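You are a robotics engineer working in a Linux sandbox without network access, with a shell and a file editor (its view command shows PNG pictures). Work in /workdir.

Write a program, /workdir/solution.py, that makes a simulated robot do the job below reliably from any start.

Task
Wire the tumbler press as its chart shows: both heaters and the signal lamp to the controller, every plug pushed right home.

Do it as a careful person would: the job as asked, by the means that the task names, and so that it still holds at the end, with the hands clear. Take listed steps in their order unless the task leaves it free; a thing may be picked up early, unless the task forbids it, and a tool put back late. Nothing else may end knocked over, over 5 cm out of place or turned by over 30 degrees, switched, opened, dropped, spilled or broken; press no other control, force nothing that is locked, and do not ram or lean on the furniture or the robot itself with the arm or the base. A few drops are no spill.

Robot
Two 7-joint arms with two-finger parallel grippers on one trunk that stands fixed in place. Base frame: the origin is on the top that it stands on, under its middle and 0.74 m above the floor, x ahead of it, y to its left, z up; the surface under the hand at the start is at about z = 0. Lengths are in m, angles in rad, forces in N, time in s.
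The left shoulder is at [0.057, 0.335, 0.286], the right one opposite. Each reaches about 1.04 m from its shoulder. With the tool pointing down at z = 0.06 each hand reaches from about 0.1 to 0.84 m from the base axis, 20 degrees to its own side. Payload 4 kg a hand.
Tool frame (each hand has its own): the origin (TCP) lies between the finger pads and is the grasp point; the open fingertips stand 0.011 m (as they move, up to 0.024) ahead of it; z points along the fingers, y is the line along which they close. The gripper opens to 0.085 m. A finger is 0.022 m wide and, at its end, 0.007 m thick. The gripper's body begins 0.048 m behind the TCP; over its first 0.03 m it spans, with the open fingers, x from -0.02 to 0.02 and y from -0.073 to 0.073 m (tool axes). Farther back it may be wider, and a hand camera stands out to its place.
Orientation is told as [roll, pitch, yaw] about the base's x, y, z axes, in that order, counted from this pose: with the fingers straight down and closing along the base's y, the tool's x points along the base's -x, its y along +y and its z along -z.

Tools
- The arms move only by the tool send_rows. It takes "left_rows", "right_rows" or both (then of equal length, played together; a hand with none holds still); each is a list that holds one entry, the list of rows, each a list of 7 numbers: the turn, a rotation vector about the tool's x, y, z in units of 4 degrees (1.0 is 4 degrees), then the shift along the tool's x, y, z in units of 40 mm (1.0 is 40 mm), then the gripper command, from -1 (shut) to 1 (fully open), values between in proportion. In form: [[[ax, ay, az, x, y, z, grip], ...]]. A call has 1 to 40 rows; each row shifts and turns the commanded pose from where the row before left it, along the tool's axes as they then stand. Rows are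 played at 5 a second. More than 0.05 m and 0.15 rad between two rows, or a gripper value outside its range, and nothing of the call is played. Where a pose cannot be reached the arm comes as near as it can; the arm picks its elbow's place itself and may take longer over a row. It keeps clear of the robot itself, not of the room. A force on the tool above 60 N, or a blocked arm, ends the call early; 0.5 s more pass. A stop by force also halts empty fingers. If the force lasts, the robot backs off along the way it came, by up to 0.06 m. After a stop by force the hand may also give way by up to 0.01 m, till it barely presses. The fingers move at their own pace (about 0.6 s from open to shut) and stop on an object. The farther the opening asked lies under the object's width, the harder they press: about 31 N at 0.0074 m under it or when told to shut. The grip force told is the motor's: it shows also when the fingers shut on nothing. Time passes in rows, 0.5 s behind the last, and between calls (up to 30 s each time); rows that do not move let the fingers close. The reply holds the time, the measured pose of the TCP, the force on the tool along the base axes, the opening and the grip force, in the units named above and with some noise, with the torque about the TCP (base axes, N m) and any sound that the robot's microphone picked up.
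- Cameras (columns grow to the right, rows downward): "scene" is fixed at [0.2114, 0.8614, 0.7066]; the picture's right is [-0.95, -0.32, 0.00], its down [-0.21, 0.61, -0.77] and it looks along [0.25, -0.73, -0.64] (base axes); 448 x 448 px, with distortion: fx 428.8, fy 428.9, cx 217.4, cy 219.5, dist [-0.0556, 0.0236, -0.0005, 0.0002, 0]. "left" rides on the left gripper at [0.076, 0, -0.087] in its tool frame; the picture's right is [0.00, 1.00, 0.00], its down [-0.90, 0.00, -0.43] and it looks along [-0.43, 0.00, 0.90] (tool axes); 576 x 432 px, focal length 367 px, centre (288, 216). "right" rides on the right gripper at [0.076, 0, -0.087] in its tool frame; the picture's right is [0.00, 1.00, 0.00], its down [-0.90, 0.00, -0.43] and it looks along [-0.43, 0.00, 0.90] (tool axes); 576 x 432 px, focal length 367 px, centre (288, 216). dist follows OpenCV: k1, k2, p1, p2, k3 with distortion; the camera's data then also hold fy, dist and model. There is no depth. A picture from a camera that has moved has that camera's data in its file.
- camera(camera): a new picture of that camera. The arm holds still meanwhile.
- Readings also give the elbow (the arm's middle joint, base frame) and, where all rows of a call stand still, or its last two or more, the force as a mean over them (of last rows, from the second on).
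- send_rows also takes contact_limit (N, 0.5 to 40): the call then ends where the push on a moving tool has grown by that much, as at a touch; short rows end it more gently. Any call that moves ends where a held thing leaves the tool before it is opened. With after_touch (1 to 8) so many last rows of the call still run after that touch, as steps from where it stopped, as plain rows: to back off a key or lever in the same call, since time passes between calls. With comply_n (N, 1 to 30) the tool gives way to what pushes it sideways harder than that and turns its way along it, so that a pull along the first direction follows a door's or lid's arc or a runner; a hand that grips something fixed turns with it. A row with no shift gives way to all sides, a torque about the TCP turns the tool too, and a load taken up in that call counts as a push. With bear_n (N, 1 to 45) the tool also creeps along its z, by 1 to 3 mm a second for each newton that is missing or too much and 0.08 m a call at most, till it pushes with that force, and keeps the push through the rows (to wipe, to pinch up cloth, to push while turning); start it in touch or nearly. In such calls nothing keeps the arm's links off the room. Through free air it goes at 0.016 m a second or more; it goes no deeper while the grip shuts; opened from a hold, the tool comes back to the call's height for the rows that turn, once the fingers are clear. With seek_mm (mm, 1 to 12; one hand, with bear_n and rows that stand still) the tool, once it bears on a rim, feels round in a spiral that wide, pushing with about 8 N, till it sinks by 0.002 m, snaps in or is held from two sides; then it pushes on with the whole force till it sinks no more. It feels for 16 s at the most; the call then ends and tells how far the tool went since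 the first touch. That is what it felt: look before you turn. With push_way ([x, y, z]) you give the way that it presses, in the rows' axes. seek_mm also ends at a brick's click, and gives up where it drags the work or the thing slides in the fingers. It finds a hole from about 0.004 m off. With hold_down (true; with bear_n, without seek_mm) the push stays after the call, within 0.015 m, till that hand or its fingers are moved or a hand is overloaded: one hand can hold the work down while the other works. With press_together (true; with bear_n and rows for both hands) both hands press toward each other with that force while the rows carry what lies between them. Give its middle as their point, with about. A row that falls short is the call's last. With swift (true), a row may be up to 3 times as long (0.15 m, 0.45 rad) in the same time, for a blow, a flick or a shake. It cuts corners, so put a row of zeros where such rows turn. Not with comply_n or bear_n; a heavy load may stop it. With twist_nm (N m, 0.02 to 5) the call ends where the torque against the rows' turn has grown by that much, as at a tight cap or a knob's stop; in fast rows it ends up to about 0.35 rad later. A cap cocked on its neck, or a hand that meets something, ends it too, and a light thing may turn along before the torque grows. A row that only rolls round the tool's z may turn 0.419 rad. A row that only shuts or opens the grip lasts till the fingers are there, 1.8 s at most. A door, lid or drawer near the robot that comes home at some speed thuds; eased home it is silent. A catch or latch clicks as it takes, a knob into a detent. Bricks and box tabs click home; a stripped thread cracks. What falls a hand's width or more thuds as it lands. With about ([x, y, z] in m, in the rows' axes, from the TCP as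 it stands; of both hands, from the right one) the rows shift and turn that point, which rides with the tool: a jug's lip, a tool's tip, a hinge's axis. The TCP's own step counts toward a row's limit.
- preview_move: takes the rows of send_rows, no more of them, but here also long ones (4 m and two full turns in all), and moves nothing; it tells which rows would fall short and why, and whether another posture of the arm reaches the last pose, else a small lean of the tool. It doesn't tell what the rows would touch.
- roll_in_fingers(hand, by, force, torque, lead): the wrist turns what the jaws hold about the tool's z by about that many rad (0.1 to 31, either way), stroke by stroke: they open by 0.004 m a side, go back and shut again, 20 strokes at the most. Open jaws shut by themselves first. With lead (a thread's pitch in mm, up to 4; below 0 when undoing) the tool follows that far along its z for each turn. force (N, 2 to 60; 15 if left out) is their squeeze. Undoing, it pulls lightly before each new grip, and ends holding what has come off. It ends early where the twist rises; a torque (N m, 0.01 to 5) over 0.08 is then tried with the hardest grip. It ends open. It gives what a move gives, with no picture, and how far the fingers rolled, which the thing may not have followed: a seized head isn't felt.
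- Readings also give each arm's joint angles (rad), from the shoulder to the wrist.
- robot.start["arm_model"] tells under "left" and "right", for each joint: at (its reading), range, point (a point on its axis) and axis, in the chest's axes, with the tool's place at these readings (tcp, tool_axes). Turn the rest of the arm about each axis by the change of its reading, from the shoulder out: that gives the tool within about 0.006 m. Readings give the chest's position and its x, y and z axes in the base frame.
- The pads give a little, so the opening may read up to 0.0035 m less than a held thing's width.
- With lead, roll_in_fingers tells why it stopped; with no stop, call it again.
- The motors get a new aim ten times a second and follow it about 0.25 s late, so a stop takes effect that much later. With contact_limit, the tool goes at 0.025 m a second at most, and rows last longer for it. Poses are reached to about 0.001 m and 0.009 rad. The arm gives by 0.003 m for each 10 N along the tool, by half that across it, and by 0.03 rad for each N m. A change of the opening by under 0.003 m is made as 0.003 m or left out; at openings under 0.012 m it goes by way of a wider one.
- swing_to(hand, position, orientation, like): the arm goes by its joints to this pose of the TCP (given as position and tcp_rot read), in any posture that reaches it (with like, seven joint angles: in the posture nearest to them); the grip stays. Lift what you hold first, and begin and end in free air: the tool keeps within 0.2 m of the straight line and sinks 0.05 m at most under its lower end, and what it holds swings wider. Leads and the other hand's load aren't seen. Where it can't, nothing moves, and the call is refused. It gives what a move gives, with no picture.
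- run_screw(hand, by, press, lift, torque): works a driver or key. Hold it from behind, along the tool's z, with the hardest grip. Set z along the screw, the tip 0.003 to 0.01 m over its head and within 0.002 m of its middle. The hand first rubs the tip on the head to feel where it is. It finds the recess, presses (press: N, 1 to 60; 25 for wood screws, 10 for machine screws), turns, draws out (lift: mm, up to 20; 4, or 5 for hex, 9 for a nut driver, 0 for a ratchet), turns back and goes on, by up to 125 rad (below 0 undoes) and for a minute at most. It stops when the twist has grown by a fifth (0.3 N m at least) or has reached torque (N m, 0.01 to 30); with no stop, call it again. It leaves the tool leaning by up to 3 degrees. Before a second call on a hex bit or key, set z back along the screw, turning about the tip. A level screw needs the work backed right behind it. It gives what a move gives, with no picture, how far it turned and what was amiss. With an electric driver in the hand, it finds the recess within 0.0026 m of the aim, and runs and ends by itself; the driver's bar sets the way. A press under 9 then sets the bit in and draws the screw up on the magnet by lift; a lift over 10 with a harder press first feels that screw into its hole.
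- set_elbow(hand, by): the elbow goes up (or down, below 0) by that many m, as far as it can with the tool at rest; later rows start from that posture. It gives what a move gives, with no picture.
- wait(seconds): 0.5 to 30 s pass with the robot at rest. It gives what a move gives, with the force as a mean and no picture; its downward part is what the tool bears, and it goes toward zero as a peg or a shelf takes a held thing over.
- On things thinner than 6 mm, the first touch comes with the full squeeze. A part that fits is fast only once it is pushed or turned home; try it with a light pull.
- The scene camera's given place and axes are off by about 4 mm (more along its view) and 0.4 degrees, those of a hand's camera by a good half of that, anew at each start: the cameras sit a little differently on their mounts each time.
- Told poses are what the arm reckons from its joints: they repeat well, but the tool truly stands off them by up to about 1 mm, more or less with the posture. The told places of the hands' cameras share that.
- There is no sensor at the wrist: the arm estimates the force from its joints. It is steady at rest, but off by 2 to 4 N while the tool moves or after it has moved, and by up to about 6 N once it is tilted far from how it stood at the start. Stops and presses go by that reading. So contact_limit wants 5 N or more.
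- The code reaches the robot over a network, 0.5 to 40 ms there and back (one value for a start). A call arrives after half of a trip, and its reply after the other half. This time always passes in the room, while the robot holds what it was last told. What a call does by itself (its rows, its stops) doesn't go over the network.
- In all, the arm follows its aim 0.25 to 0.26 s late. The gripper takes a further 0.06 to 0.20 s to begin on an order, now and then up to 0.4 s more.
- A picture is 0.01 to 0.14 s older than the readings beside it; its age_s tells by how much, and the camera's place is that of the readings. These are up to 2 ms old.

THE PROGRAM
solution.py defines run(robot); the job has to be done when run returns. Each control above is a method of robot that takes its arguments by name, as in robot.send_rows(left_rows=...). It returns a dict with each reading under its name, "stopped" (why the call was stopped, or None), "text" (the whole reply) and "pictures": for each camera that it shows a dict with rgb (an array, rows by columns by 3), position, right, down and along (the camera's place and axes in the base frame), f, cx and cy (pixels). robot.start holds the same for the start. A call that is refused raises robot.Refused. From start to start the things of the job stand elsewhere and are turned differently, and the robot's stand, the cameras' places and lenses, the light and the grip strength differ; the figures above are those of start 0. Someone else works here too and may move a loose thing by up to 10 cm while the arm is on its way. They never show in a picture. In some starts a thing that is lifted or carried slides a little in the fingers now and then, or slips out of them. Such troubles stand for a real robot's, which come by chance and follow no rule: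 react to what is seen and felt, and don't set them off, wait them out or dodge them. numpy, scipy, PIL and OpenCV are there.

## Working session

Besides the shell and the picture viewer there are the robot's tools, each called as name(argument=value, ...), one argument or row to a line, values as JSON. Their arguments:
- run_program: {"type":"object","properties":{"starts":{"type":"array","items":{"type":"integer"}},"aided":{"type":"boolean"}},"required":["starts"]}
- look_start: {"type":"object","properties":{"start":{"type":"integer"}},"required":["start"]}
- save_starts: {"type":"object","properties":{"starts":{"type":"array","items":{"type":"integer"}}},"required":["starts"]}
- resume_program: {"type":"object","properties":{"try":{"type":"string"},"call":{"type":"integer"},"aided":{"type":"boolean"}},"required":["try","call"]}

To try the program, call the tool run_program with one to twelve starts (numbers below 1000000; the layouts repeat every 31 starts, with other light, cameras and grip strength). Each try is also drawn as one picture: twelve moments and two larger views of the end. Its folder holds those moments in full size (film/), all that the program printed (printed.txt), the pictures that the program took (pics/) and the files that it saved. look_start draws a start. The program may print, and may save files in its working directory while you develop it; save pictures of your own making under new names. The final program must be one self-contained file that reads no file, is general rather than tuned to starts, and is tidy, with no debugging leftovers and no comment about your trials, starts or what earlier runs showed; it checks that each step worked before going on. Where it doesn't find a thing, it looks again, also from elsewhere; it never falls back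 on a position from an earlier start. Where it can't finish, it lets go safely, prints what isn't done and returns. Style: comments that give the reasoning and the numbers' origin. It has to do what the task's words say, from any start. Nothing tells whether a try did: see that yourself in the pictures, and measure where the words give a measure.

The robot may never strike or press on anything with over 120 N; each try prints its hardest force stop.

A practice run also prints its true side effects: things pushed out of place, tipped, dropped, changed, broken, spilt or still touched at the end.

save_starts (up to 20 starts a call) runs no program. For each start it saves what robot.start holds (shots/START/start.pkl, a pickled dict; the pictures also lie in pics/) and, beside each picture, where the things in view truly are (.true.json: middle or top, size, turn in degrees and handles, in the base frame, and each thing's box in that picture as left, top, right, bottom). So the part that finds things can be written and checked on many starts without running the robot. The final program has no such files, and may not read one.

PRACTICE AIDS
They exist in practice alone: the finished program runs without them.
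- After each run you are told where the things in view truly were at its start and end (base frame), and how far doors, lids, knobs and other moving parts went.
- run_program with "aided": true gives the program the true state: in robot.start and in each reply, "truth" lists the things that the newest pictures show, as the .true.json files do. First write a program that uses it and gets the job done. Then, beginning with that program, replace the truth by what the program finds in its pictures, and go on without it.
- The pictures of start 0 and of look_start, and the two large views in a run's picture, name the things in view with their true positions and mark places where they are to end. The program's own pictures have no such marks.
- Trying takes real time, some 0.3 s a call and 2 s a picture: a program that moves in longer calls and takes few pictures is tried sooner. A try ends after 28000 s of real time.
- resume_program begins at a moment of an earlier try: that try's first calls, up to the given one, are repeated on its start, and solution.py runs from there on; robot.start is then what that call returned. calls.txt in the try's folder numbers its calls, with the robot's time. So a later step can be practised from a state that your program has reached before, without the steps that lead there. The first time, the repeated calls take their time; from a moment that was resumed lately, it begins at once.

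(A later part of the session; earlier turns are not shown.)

View /workdir/tmp/m.png

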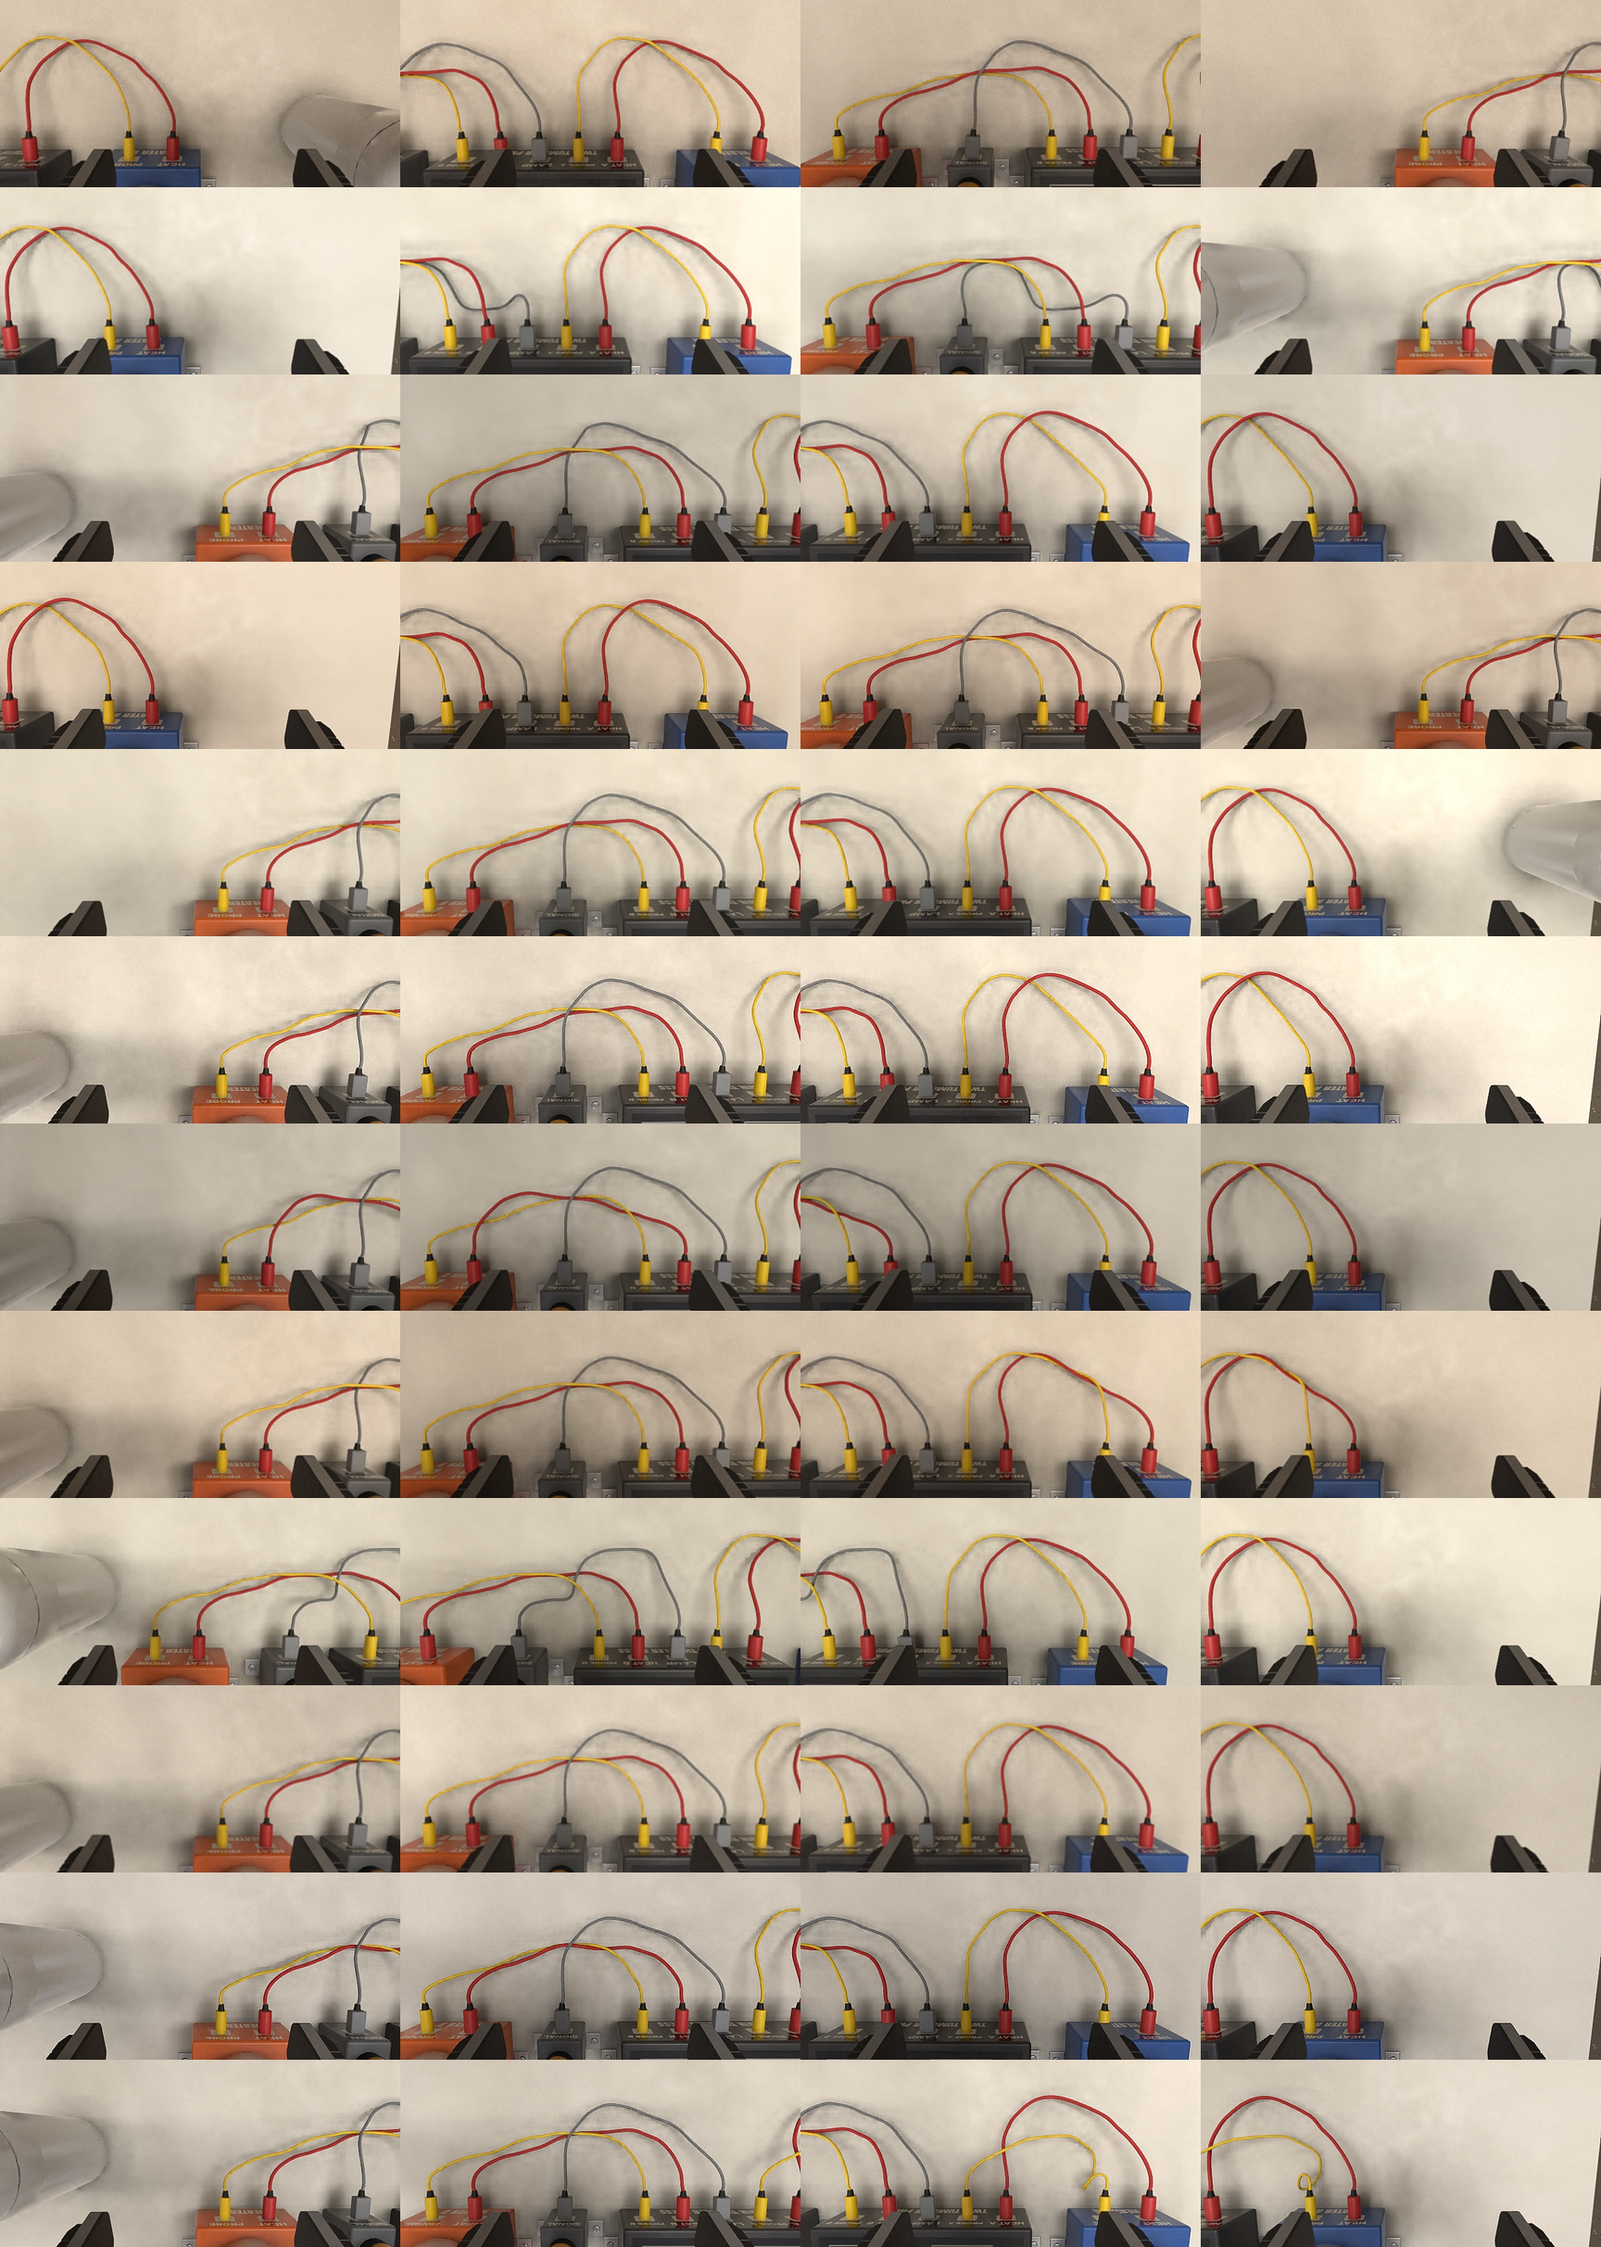

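run_program(
  starts=[212,213,214,215,216,217,218,219,220,221,222,223],
  aided=false,
)

```text
start 212: the program ran to its end; ended at 1026 s after 574 calls; force stops 0; side effects: none; picture: runs/043_start212/film.png
truly, at the start (base frame, m): heater lead middle [0.576, -0.228, 0.004]; heater plug middle [0.714, -0.354, 0.008], turned -132.0 degrees; heater plug middle [0.438, -0.102, 0.008], turned 48.0 degrees; probe lead middle [0.628, -0.141, 0.003]; probe plug middle [0.773, -0.262, 0.006], turned -130.0 degrees; probe plug middle [0.483, -0.019, 0.006], turned 50.0 degrees; lamp lead middle [0.498, 0.073, 0.003]; lamp plug middle [0.633, -0.056, 0.006], turned -134.0 degrees; lamp plug middle [0.363, 0.201, 0.006], turned 46.0 degrees; heater lead middle [0.25, 0.072, 0.004]; heater plug middle [0.386, -0.055, 0.008], turned -133.0 degrees; heater plug middle [0.113, 0.2, 0.008], turned 47.0 degrees; probe lead middle [0.309, 0.208, 0.003]; probe plug middle [0.436, 0.069, 0.007], turned -137.0 degrees; probe plug middle [0.181, 0.348, 0.007], turned 43.0 degrees
truly, at the end (base frame, m): heater lead middle [0.597, -0.176, 0.026]; heater plug middle [0.604, -0.31, 0.045], turned 137.0 degrees; heater plug middle [0.481, -0.186, 0.045], turned 134.0 degrees; probe lead middle [0.563, -0.141, 0.025]; probe plug middle [0.565, -0.273, 0.045], turned 135.0 degrees; probe plug middle [0.445, -0.153, 0.045], turned 136.0 degrees; lamp lead middle [0.398, 0.019, 0.025]; lamp plug middle [0.413, -0.118, 0.045], turned 135.0 degrees; lamp plug middle [0.275, 0.02, 0.045], turned 135.0 degrees; heater lead middle [0.339, 0.055, 0.03]; heater plug middle [0.378, -0.083, 0.045], turned 137.0 degrees; heater plug middle [0.195, 0.1, 0.045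], turned 136.0 degrees; probe lead middle [0.303, 0.089, 0.032]; probe plug middle [0.343, -0.051, 0.045], turned 135.0 degrees; probe plug middle [0.155, 0.136, 0.045], turned 135.0 degrees
All ten plugs are home.

start 213: the program ran to its end; ended at 1119 s after 595 calls; force stops 0; side effects: none; picture: runs/043_start213/film.png
truly, at the start (base frame, m): heater lead middle [0.591, -0.252, 0.004]; heater plug middle [0.7, -0.404, 0.008], turned -145.0 degrees; heater plug middle [0.483, -0.1, 0.008], turned 35.0 degrees; probe lead middle [0.636, -0.175, 0.003]; probe plug middle [0.752, -0.324, 0.006], turned -142.0 degrees; probe plug middle [0.521, -0.024, 0.006], turned 38.0 degrees; lamp lead middle [0.462, 0.077, 0.003]; lamp plug middle [0.586, -0.062, 0.006], turned -138.0 degrees; lamp plug middle [0.338, 0.217, 0.006], turned 42.0 degrees; heater lead middle [0.264, 0.123, 0.004]; heater plug middle [0.386, -0.018, 0.008], turned -139.0 degrees; heater plug middle [0.142, 0.265, 0.008], turned 41.0 degrees; probe lead middle [0.313, 0.202, 0.003]; probe plug middle [0.43, 0.054, 0.007], turned -142.0 degrees; probe plug middle [0.196, 0.35, 0.007], turned 38.0 degrees
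truly, at the end (base frame, m): heater lead middle [0.597, -0.176, 0.027]; heater plug middle [0.605, -0.31, 0.045], turned 136.0 degrees; heater plug middle [0.48, -0.186, 0.045], turned 135.0 degrees; probe lead middle [0.564, -0.141, 0.025]; probe plug middle [0.565, -0.274, 0.045], turned 135.0 degrees; probe plug middle [0.445, -0.153, 0.045], turned 135.0 degrees; lamp lead middle [0.39, 0.021, 0.022]; lamp plug middle [0.412, -0.117, 0.045], turned 136.0 degrees; lamp plug middle [0.275, 0.02, 0.045], turned 136.0 degrees; heater lead middle [0.339, 0.055, 0.03]; heater plug middle [0.378, -0.084, 0.045], turned 135.0 degrees; heater plug middle [0.194, 0.1, 0.045], turned 136.0 degrees; probe lead middle [0.303, 0.089, 0.032]; probe plug middle [0.343, -0.052, 0.045], turned 135.0 degrees; probe plug middle [0.155, 0.136, 0.045], turned 135.0 degrees
All ten plugs are home.

start 214: the program ran to its end; ended at 1251 s after 678 calls; force stops 0; side effects: none; picture: runs/043_start214/film.png
truly, at the start (base frame, m): heater lead middle [0.608, -0.215, 0.004]; heater plug middle [0.721, -0.364, 0.008], turned -143.0 degrees; heater plug middle [0.495, -0.066, 0.008], turned 37.0 degrees; probe lead middle [0.691, -0.281, 0.003]; probe plug middle [0.797, -0.438, 0.006], turned -146.0 degrees; probe plug middle [0.586, -0.124, 0.006], turned 34.0 degrees; lamp lead middle [0.594, -0.082, 0.004]; lamp plug middle [0.722, -0.218, 0.006], turned -138.0 degrees; lamp plug middle [0.461, 0.048, 0.006], turned 49.0 degrees; heater lead middle [0.438, 0.088, 0.004]; heater plug middle [0.556, -0.057, 0.008], turned -140.0 degrees; heater plug middle [0.32, 0.233, 0.008], turned 39.0 degrees; probe lead middle [0.293, 0.027, 0.003]; probe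 plug middle [0.428, -0.105, 0.007], turned -135.0 degrees; probe plug middle [0.159, 0.16, 0.007], turned 45.0 degrees
truly, at the end (base frame, m): heater lead middle [0.633, -0.213, 0.026]; heater plug middle [0.64, -0.346, 0.045], turned 134.0 degrees; heater plug middle [0.515, -0.221, 0.045], turned 136.0 degrees; probe lead middle [0.599, -0.176, 0.024]; probe plug middle [0.6, -0.309, 0.045], turned 136.0 degrees; probe plug middle [0.48, -0.189, 0.045], turned 134.0 degrees; lamp lead middle [0.421, -0.015, 0.028]; lamp plug middle [0.448, -0.153, 0.045], turned 134.0 degrees; lamp plug middle [0.31, -0.015, 0.045], turned 135.0 degrees; heater lead middle [0.377, 0.018, 0.033]; heater plug middle [0.414, -0.119, 0.045], turned 135.0 degrees; heater plug middle [0.23, 0.064, 0.045], turned 133.0 degrees; probe lead middle [0.337, 0.051, 0.027]; probe plug middle [0.378, -0.087, 0.045], turned 135.0 degrees; probe plug middle [0.19, 0.101, 0.045], turned 135.0 degrees
All ten plugs are home.

start 215: the program ran to its end; ended at 1225 s after 655 calls; force stops 0; side effects: none; picture: runs/043_start215/film.png
truly, at the start (base frame, m): heater lead middle [0.592, -0.195, 0.004]; heater plug middle [0.727, -0.323, 0.008], turned -134.0 degrees; heater plug middle [0.456, -0.066, 0.008], turned 46.0 degrees; probe lead middle [0.703, -0.151, 0.003]; probe plug middle [0.844, -0.278, 0.006], turned -132.0 degrees; probe plug middle [0.564, -0.024, 0.006], turned 48.0 degrees; lamp lead middle [0.538, 0.061, 0.003]; lamp plug middle [0.678, -0.062, 0.006], turned -131.0 degrees; lamp plug middle [0.398, 0.184, 0.006], turned 49.0 degrees; heater lead middle [0.36, 0.088, 0.004]; heater plug middle [0.506, -0.028, 0.008], turned -128.0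 degrees; heater plug middle [0.214, 0.205, 0.008], turned 52.0 degrees; probe lead middle [0.505, 0.13, 0.003]; probe plug middle [0.645, 0.003, 0.007], turned -132.0 degrees; probe plug middle [0.365, 0.257, 0.007], turned 48.0 degrees
truly, at the end (base frame, m): heater lead middle [0.669, -0.176, 0.028]; heater plug middle [0.676, -0.31, 0.045], turned 135.0 degrees; heater plug middle [0.551, -0.186, 0.045], turned 136.0 degrees; probe lead middle [0.631, -0.14, 0.023]; probe plug middle [0.636, -0.274, 0.045], turned 134.0 degrees; probe plug middle [0.516, -0.153, 0.045], turned 135.0 degrees; lamp lead middle [0.475, 0.009, 0.025]; lamp plug middle [0.483, -0.118, 0.045], turned 134.0 degrees; lamp plug middle [0.345, 0.02, 0.045], turned 135.0 degrees; heater lead middle [0.41, 0.054, 0.029]; heater plug middle [0.449, -0.084, 0.045], turned 135.0 degrees; heater plug middle [0.265, 0.1, 0.045], turned 135.0 degrees; probe lead middle [0.373, 0.089, 0.031]; probe plug middle [0.414, -0.051, 0.045], turned 136.0 degrees; probe plug middle [0.225, 0.137, 0.045], turned 136.0 degrees
controller HEAT B: carrying ended early: stopped in row 1 (right hand): the force on the tool changed by as much as was asked; the commanded pose now lies on the row's line, as far along as the tool got
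controller LAMP: the plug does not go right home
All ten plugs are home.

start 216: the program ran to its end; ended at 1003 s after 531 calls; force stops 0; side effects: none; picture: runs/043_start216/film.png
truly, at the start (base frame, m): heater lead middle [0.559, -0.192, 0.004]; heater plug middle [0.701, -0.314, 0.008], turned -131.0 degrees; heater plug middle [0.418, -0.07, 0.008], turned 49.0 degrees; probe lead middle [0.668, -0.229, 0.003]; probe plug middle [0.777, -0.384, 0.006], turned -145.0 degrees; probe plug middle [0.561, -0.074, 0.006], turned 35.0 degrees; lamp lead middle [0.562, -0.043, 0.003]; lamp plug middle [0.68, -0.188, 0.006], turned -141.0 degrees; lamp plug middle [0.444, 0.101, 0.006], turned 39.0 degrees; heater lead middle [0.291, 0.076, 0.004]; heater plug middle [0.439, -0.038, 0.008], turned -127.0 degrees; heater plug middle [0.143, 0.189, 0.008], turned 53.0 degrees; probe lead middle [0.448, 0.122, 0.003]; probe plug middle [0.583, -0.009, 0.007], turned -134.0 degrees; probe plug middle [0.312, 0.254, 0.007], turned 46.0 degrees
truly, at the end (base frame, m): heater lead middle [0.597, -0.176, 0.027]; heater plug middle [0.605, -0.31, 0.045], turned 135.0 degrees; heater plug middle [0.481, -0.186, 0.045], turned 135.0 degrees; probe lead middle [0.564, -0.141, 0.025]; probe plug middle [0.565, -0.273, 0.045], turned 136.0 degrees; probe plug middle [0.445, -0.153, 0.045], turned 135.0 degrees; lamp lead middle [0.398, 0.019, 0.025]; lamp plug middle [0.413, -0.118, 0.045], turned 135.0 degrees; lamp plug middle [0.275, 0.02, 0.045], turned 135.0 degrees; heater lead middle [0.339, 0.054, 0.03]; heater plug middle [0.378, -0.084, 0.045], turned 135.0 degrees; heater plug middle [0.195, 0.1, 0.045], turned 136.0 degrees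; probe lead middle [0.304, 0.089, 0.032]; probe plug middle [0.343, -0.051, 0.045], turned 135.0 degrees; probe plug middle [0.155, 0.136, 0.045], turned 135.0 degrees
lamp SIGNAL: the cable is not where it was seen
All ten plugs are home.

start 217: the program ran to its end; ended at 969 s after 543 calls; force stops 0; side effects: none; picture: runs/043_start217/film.png
truly, at the start (base frame, m): heater lead middle [0.637, -0.141, 0.004]; heater plug middle [0.796, -0.239, 0.008], turned -122.0 degrees; heater plug middle [0.479, -0.042, 0.008], turned 58.0 degrees; probe lead middle [0.652, -0.025, 0.003]; probe plug middle [0.773, -0.169, 0.006], turned -140.0 degrees; probe plug middle [0.532, 0.122, 0.007], turned 40.0 degrees; lamp lead middle [0.517, 0.133, 0.003]; lamp plug middle [0.658, 0.011, 0.006], turned -128.0 degrees; lamp plug middle [0.38, 0.259, 0.006], turned 47.0 degrees; heater lead middle [0.341, 0.187, 0.005]; heater plug middle [0.424, 0.02, 0.008], turned -155.0 degrees; heater plug middle [0.258, 0.354, 0.008], turned 25.0 degrees; probe lead middle [0.279, 0.27, 0.004]; probe plug middle [0.335, 0.099, 0.006], turned -178.0 degrees; probe plug middle [0.18, 0.43, 0.006], turned 34.0 degrees
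truly, at the end (base frame, m): heater lead middle [0.597, -0.106, 0.026]; heater plug middle [0.605, -0.239, 0.045], turned 135.0 degrees; heater plug middle [0.48, -0.115, 0.045], turned 135.0 degrees; probe lead middle [0.563, -0.07, 0.026]; probe plug middle [0.565, -0.203, 0.045], turned 135.0 degrees; probe plug middle [0.445, -0.083, 0.045], turned 135.0 degrees; lamp lead middle [0.397, 0.089, 0.024]; lamp plug middle [0.413, -0.047, 0.045], turned 135.0 degrees; lamp plug middle [0.275, 0.091, 0.045], turned 136.0 degrees; heater lead middle [0.338, 0.123, 0.028]; heater plug middle [0.378, -0.013, 0.045], turned 136.0 degrees; heater plug middle [0.195, 0.171, 0.045], turned 135.0 degrees; probe lead middle [0.302, 0.159, 0.027]; probe plug middle [0.343, 0.019, 0.045], turned 135.0 degrees; probe plug middle [0.155, 0.207, 0.045], turned 134.0 degrees
All ten plugs are home.

start 218: the program ran to its end; ended at 1189 s after 628 calls; force stops 0; side effects: none; picture: runs/043_start218/film.png
truly, at the start (base frame, m): heater lead middle [0.553, -0.184, 0.004]; heater plug middle [0.675, -0.325, 0.008], turned -147.0 degrees; heater plug middle [0.401, -0.085, 0.008], turned 67.0 degrees; probe lead middle [0.605, -0.12, 0.003]; probe plug middle [0.727, -0.264, 0.006], turned -140.0 degrees; probe plug middle [0.484, 0.025, 0.007], turned 40.0 degrees; lamp lead middle [0.445, 0.059, 0.003]; lamp plug middle [0.585, -0.061, 0.008], turned -127.0 degrees; lamp plug middle [0.321, 0.199, 0.006], turned 35.0 degrees; heater lead middle [0.313, 0.059, 0.004]; heater plug middle [0.445, -0.072, 0.008], turned -135.0 degrees; heater plug middle [0.18, 0.191, 0.008], turned 45.0 degrees; probe lead middle [0.236, 0.075, 0.003]; probe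 plug middle [0.376, -0.051, 0.007], turned -132.0 degrees; probe plug middle [0.095, 0.202, 0.007], turned 48.0 degrees
truly, at the end (base frame, m): heater lead middle [0.598, -0.177, 0.028]; heater plug middle [0.605, -0.31, 0.045], turned 135.0 degrees; heater plug middle [0.48, -0.186, 0.045], turned 135.0 degrees; probe lead middle [0.564, -0.14, 0.026]; probe plug middle [0.565, -0.273, 0.045], turned 135.0 degrees; probe plug middle [0.445, -0.153, 0.045], turned 135.0 degrees; lamp lead middle [0.395, 0.018, 0.022]; lamp plug middle [0.413, -0.118, 0.045], turned 136.0 degrees; lamp plug middle [0.275, 0.02, 0.045], turned 134.0 degrees; heater lead middle [0.342, 0.054, 0.031]; heater plug middle [0.378, -0.084, 0.045], turned 136.0 degrees; heater plug middle [0.195, 0.1, 0.045], turned 133.0 degrees; probe lead middle [0.301, 0.088, 0.025]; probe plug middle [0.343, -0.051, 0.045], turned 136.0 degrees; probe plug middle [0.155, 0.136, 0.045], turned 134.0 degrees
controller PROBE A: the fingers closed to 2.1 mm
All ten plugs are home.

start 219: the program ran to its end; ended at 900 s after 501 calls; force stops 0; side effects: none; picture: runs/043_start219/film.png
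truly, at the start (base frame, m): heater lead middle [0.65, -0.193, 0.006]; heater plug middle [0.779, -0.33, 0.008], turned -141.0 degrees; heater plug middle [0.507, -0.072, 0.008], turned 50.0 degrees; probe lead middle [0.642, -0.189, 0.004]; probe plug middle [0.741, -0.353, 0.006], turned 34.0 degrees; probe plug middle [0.53, -0.034, 0.006], turned -135.0 degrees; lamp lead middle [0.51, 0.116, 0.003]; lamp plug middle [0.651, -0.006, 0.006], turned -131.0 degrees; lamp plug middle [0.369, 0.238, 0.006], turned 49.0 degrees; heater lead middle [0.275, 0.146, 0.004]; heater plug middle [0.422, 0.03, 0.008], turned -128.0 degrees; heater plug middle [0.129, 0.261, 0.008], turned 52.0 degrees; probe lead middle [0.349, 0.185, 0.003]; probe plug middle [0.473, 0.042, 0.007], turned -139.0 degrees; probe plug middle [0.225, 0.328, 0.007], turned 41.0 degrees
truly, at the end (base frame, m): heater lead middle [0.668, -0.177, 0.027]; heater plug middle [0.676, -0.31, 0.045], turned 134.0 degrees; heater plug middle [0.551, -0.185, 0.045], turned 136.0 degrees; probe lead middle [0.65, -0.158, 0.025]; probe plug middle [0.636, -0.273, 0.045], turned -44.0 degrees; probe plug middle [0.516, -0.154, 0.045], turned -46.0 degrees; lamp lead middle [0.468, 0.019, 0.025]; lamp plug middle [0.483, -0.118, 0.045], turned 135.0 degrees; lamp plug middle [0.345, 0.02, 0.045], turned 135.0 degrees; heater lead middle [0.411, 0.056, 0.031]; heater plug middle [0.449, -0.083, 0.045], turned 137.0 degrees; heater plug middle [0.265, 0.1, 0.045], turned 135.0 degrees; probe lead middle [0.374, 0.088, 0.029]; probe plug middle [0.413, -0.051, 0.045], turned 136.0 degrees; probe plug middle [0.226, 0.136, 0.045], turned 134.0 degrees
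heater A PROBE: the fingers closed to 0.0 mm
All ten plugs are home.

start 220: the program ran to its end; ended at 1139 s after 629 calls; force stops 0; side effects: none; picture: runs/043_start220/film.png
truly, at the start (base frame, m): heater lead middle [0.583, -0.174, 0.004]; heater plug middle [0.695, -0.324, 0.008], turned -144.0 degrees; heater plug middle [0.472, -0.024, 0.008], turned 36.0 degrees; probe lead middle [0.625, -0.284, 0.003]; probe plug middle [0.756, -0.42, 0.006], turned -136.0 degrees; probe plug middle [0.495, -0.147, 0.006], turned 44.0 degrees; lamp lead middle [0.554, -0.035, 0.003]; lamp plug middle [0.677, -0.175, 0.006], turned -139.0 degrees; lamp plug middle [0.432, 0.106, 0.006], turned 41.0 degrees; heater lead middle [0.234, 0.106, 0.004]; heater plug middle [0.369, -0.023, 0.008], turned -133.0 degrees; heater plug middle [0.098, 0.234, 0.008], turned 47.0 degrees; probe lead middle [0.292, 0.207, 0.003]; probe plug middle [0.418, 0.066, 0.007], turned -138.0 degrees; probe plug middle [0.166, 0.348, 0.007], turned 42.0 degrees
truly, at the end (base frame, m): heater lead middle [0.588, -0.175, 0.027]; heater plug middle [0.605, -0.31, 0.045], turned 135.0 degrees; heater plug middle [0.481, -0.186, 0.045], turned 134.0 degrees; probe lead middle [0.568, -0.146, 0.025]; probe plug middle [0.565, -0.274, 0.045], turned 135.0 degrees; probe plug middle [0.445, -0.153, 0.045], turned 136.0 degrees; lamp lead middle [0.399, 0.019, 0.025]; lamp plug middle [0.412, -0.118, 0.045], turned 135.0 degrees; lamp plug middle [0.275, 0.02, 0.045], turned 134.0 degrees; heater lead middle [0.34, 0.054, 0.03]; heater plug middle [0.378, -0.084, 0.045], turned 136.0 degrees; heater plug middle [0.195, 0.1, 0.045], turned 134.0 degrees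; probe lead middle [0.303, 0.089, 0.031]; probe plug middle [0.343, -0.052, 0.045], turned 135.0 degrees; probe plug middle [0.155, 0.136, 0.045], turned 135.0 degrees
controller PROBE A: carrying ended early: stopped in row 1 (right hand): the held thing left the tool; the commanded pose is now the measured one
heater A PROBE: the plug sits badly in the fingers
All ten plugs are home.

start 221: the program ran to its end; ended at 1116 s after 607 calls; force stops 0; side effects: none; picture: runs/043_start221/film.png
truly, at the start (base frame, m): heater lead middle [0.604, -0.185, 0.004]; heater plug middle [0.747, -0.305, 0.008], turned -130.0 degrees; heater plug middle [0.462, -0.064, 0.008], turned 50.0 degrees; probe lead middle [0.627, -0.084, 0.003]; probe plug middle [0.766, -0.212, 0.006], turned -133.0 degrees; probe plug middle [0.489, 0.045, 0.006], turned 47.0 degrees; lamp lead middle [0.485, 0.141, 0.003]; lamp plug middle [0.603, -0.003, 0.006], turned -141.0 degrees; lamp plug middle [0.367, 0.286, 0.006], turned 39.0 degrees; heater lead middle [0.289, 0.132, 0.004]; heater plug middle [0.418, -0.002, 0.008], turned -136.0 degrees; heater plug middle [0.159, 0.266, 0.008], turned 44.0 degrees; probe lead middle [0.313, 0.246, 0.003]; probe plug middle [0.416, 0.088, 0.007], turned -147.0 degrees; probe plug middle [0.21, 0.405, 0.007], turned 33.0 degrees
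truly, at the end (base frame, m): heater lead middle [0.597, -0.105, 0.026]; heater plug middle [0.605, -0.239, 0.045], turned 136.0 degrees; heater plug middle [0.48, -0.115, 0.045], turned 135.0 degrees; probe lead middle [0.563, -0.07, 0.025]; probe plug middle [0.565, -0.203, 0.045], turned 135.0 degrees; probe plug middle [0.445, -0.083, 0.045], turned 135.0 degrees; lamp lead middle [0.397, 0.09, 0.025]; lamp plug middle [0.413, -0.047, 0.045], turned 135.0 degrees; lamp plug middle [0.275, 0.091, 0.045], turned 135.0 degrees; heater lead middle [0.342, 0.124, 0.031]; heater plug middle [0.378, -0.013, 0.045], turned 135.0 degrees; heater plug middle [0.195, 0.17, 0.045], turned 133.0 degrees; probe lead middle [0.3, 0.151, 0.03]; probe plug middle [0.343, 0.019, 0.045], turned 135.0 degrees; probe plug middle [0.155, 0.207, 0.045], turned 136.0 degrees
All ten plugs are home.

start 222: the program ran to its end; ended at 930 s after 523 calls; force stops 0; side effects: none; picture: runs/043_start222/film.png
truly, at the start (base frame, m): heater lead middle [0.592, -0.26, 0.004]; heater plug middle [0.696, -0.415, 0.008], turned -146.0 degrees; heater plug middle [0.488, -0.105, 0.008], turned 34.0 degrees; probe lead middle [0.63, -0.161, 0.003]; probe plug middle [0.77, -0.288, 0.006], turned -133.0 degrees; probe plug middle [0.491, -0.032, 0.006], turned 47.0 degrees; lamp lead middle [0.471, 0.106, 0.003]; lamp plug middle [0.602, -0.026, 0.006], turned -135.0 degrees; lamp plug middle [0.34, 0.239, 0.006], turned 45.0 degrees; heater lead middle [0.274, 0.04, 0.004]; heater plug middle [0.411, -0.088, 0.008], turned -134.0 degrees; heater plug middle [0.13, 0.161, 0.008], turned 53.0 degrees; probe lead middle [0.234, 0.118, 0.003]; probe plug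 middle [0.324, -0.015, 0.006], turned -175.0 degrees; probe plug middle [0.099, 0.232, 0.006], turned 40.0 degrees
truly, at the end (base frame, m): heater lead middle [0.598, -0.177, 0.027]; heater plug middle [0.605, -0.31, 0.045], turned 136.0 degrees; heater plug middle [0.481, -0.186, 0.045], turned 133.0 degrees; probe lead middle [0.564, -0.141, 0.024]; probe plug middle [0.565, -0.274, 0.045], turned 135.0 degrees; probe plug middle [0.445, -0.153, 0.045], turned 135.0 degrees; lamp lead middle [0.398, 0.019, 0.024]; lamp plug middle [0.413, -0.118, 0.045], turned 135.0 degrees; lamp plug middle [0.275, 0.02, 0.045], turned 135.0 degrees; heater lead middle [0.342, 0.053, 0.028]; heater plug middle [0.378, -0.084, 0.045], turned 137.0 degrees; heater plug middle [0.196, 0.099, 0.045], turned 132.0 degrees; probe lead middle [0.303, 0.089, 0.031]; probe plug middle [0.343, -0.052, 0.045], turned 135.0 degrees; probe plug middle [0.155, 0.136, 0.045], turned 135.0 degrees
All ten plugs are home.

start 223: the program ran to its end; ended at 1220 s after 640 calls; force stops 0; side effects: none; picture: runs/043_start223/film.png
truly, at the start (base frame, m): heater lead middle [0.621, -0.225, 0.004]; heater plug middle [0.788, -0.31, 0.008], turned -119.0 degrees; heater plug middle [0.449, -0.153, 0.008], turned 70.0 degrees; probe lead middle [0.505, -0.184, 0.003]; probe plug middle [0.638, -0.318, 0.006], turned -136.0 degrees; probe plug middle [0.373, -0.048, 0.006], turned 45.0 degrees; lamp lead middle [0.443, -0.002, 0.004]; lamp plug middle [0.579, -0.13, 0.006], turned -133.0 degrees; lamp plug middle [0.31, 0.13, 0.008], turned 44.0 degrees; heater lead middle [0.28, 0.174, 0.005]; heater plug middle [0.374, 0.013, 0.008], turned -150.0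 degrees; heater plug middle [0.181, 0.332, 0.008], turned 31.0 degrees; probe lead middle [0.273, 0.126, 0.003]; probe plug middle [0.437, 0.035, 0.006], turned -126.0 degrees; probe plug middle [0.108, 0.215, 0.006], turned 61.0 degrees
truly, at the end (base frame, m): heater lead middle [0.598, -0.176, 0.028]; heater plug middle [0.605, -0.31, 0.045], turned 135.0 degrees; heater plug middle [0.48, -0.186, 0.045], turned 135.0 degrees; probe lead middle [0.539, -0.14, 0.024]; probe plug middle [0.565, -0.273, 0.045], turned 136.0 degrees; probe plug middle [0.445, -0.153, 0.045], turned 135.0 degrees; lamp lead middle [0.396, 0.019, 0.023]; lamp plug middle [0.413, -0.118, 0.045], turned 135.0 degrees; lamp plug middle [0.275, 0.02, 0.045], turned 135.0 degrees; heater lead middle [0.34, 0.053, 0.03]; heater plug middle [0.378, -0.084, 0.045], turned 135.0 degrees; heater plug middle [0.195, 0.1, 0.045], turned 135.0 degrees; probe lead middle [0.304, 0.089, 0.033]; probe plug middle [0.343, -0.052, 0.045], turned 135.0 degrees; probe plug middle [0.155, 0.136, 0.045], turned 134.0 degrees
All ten plugs are home.
```

```bash
cd /workdir; cmp solution.py tmp/final_v4.py
```

```text
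(no output)
```

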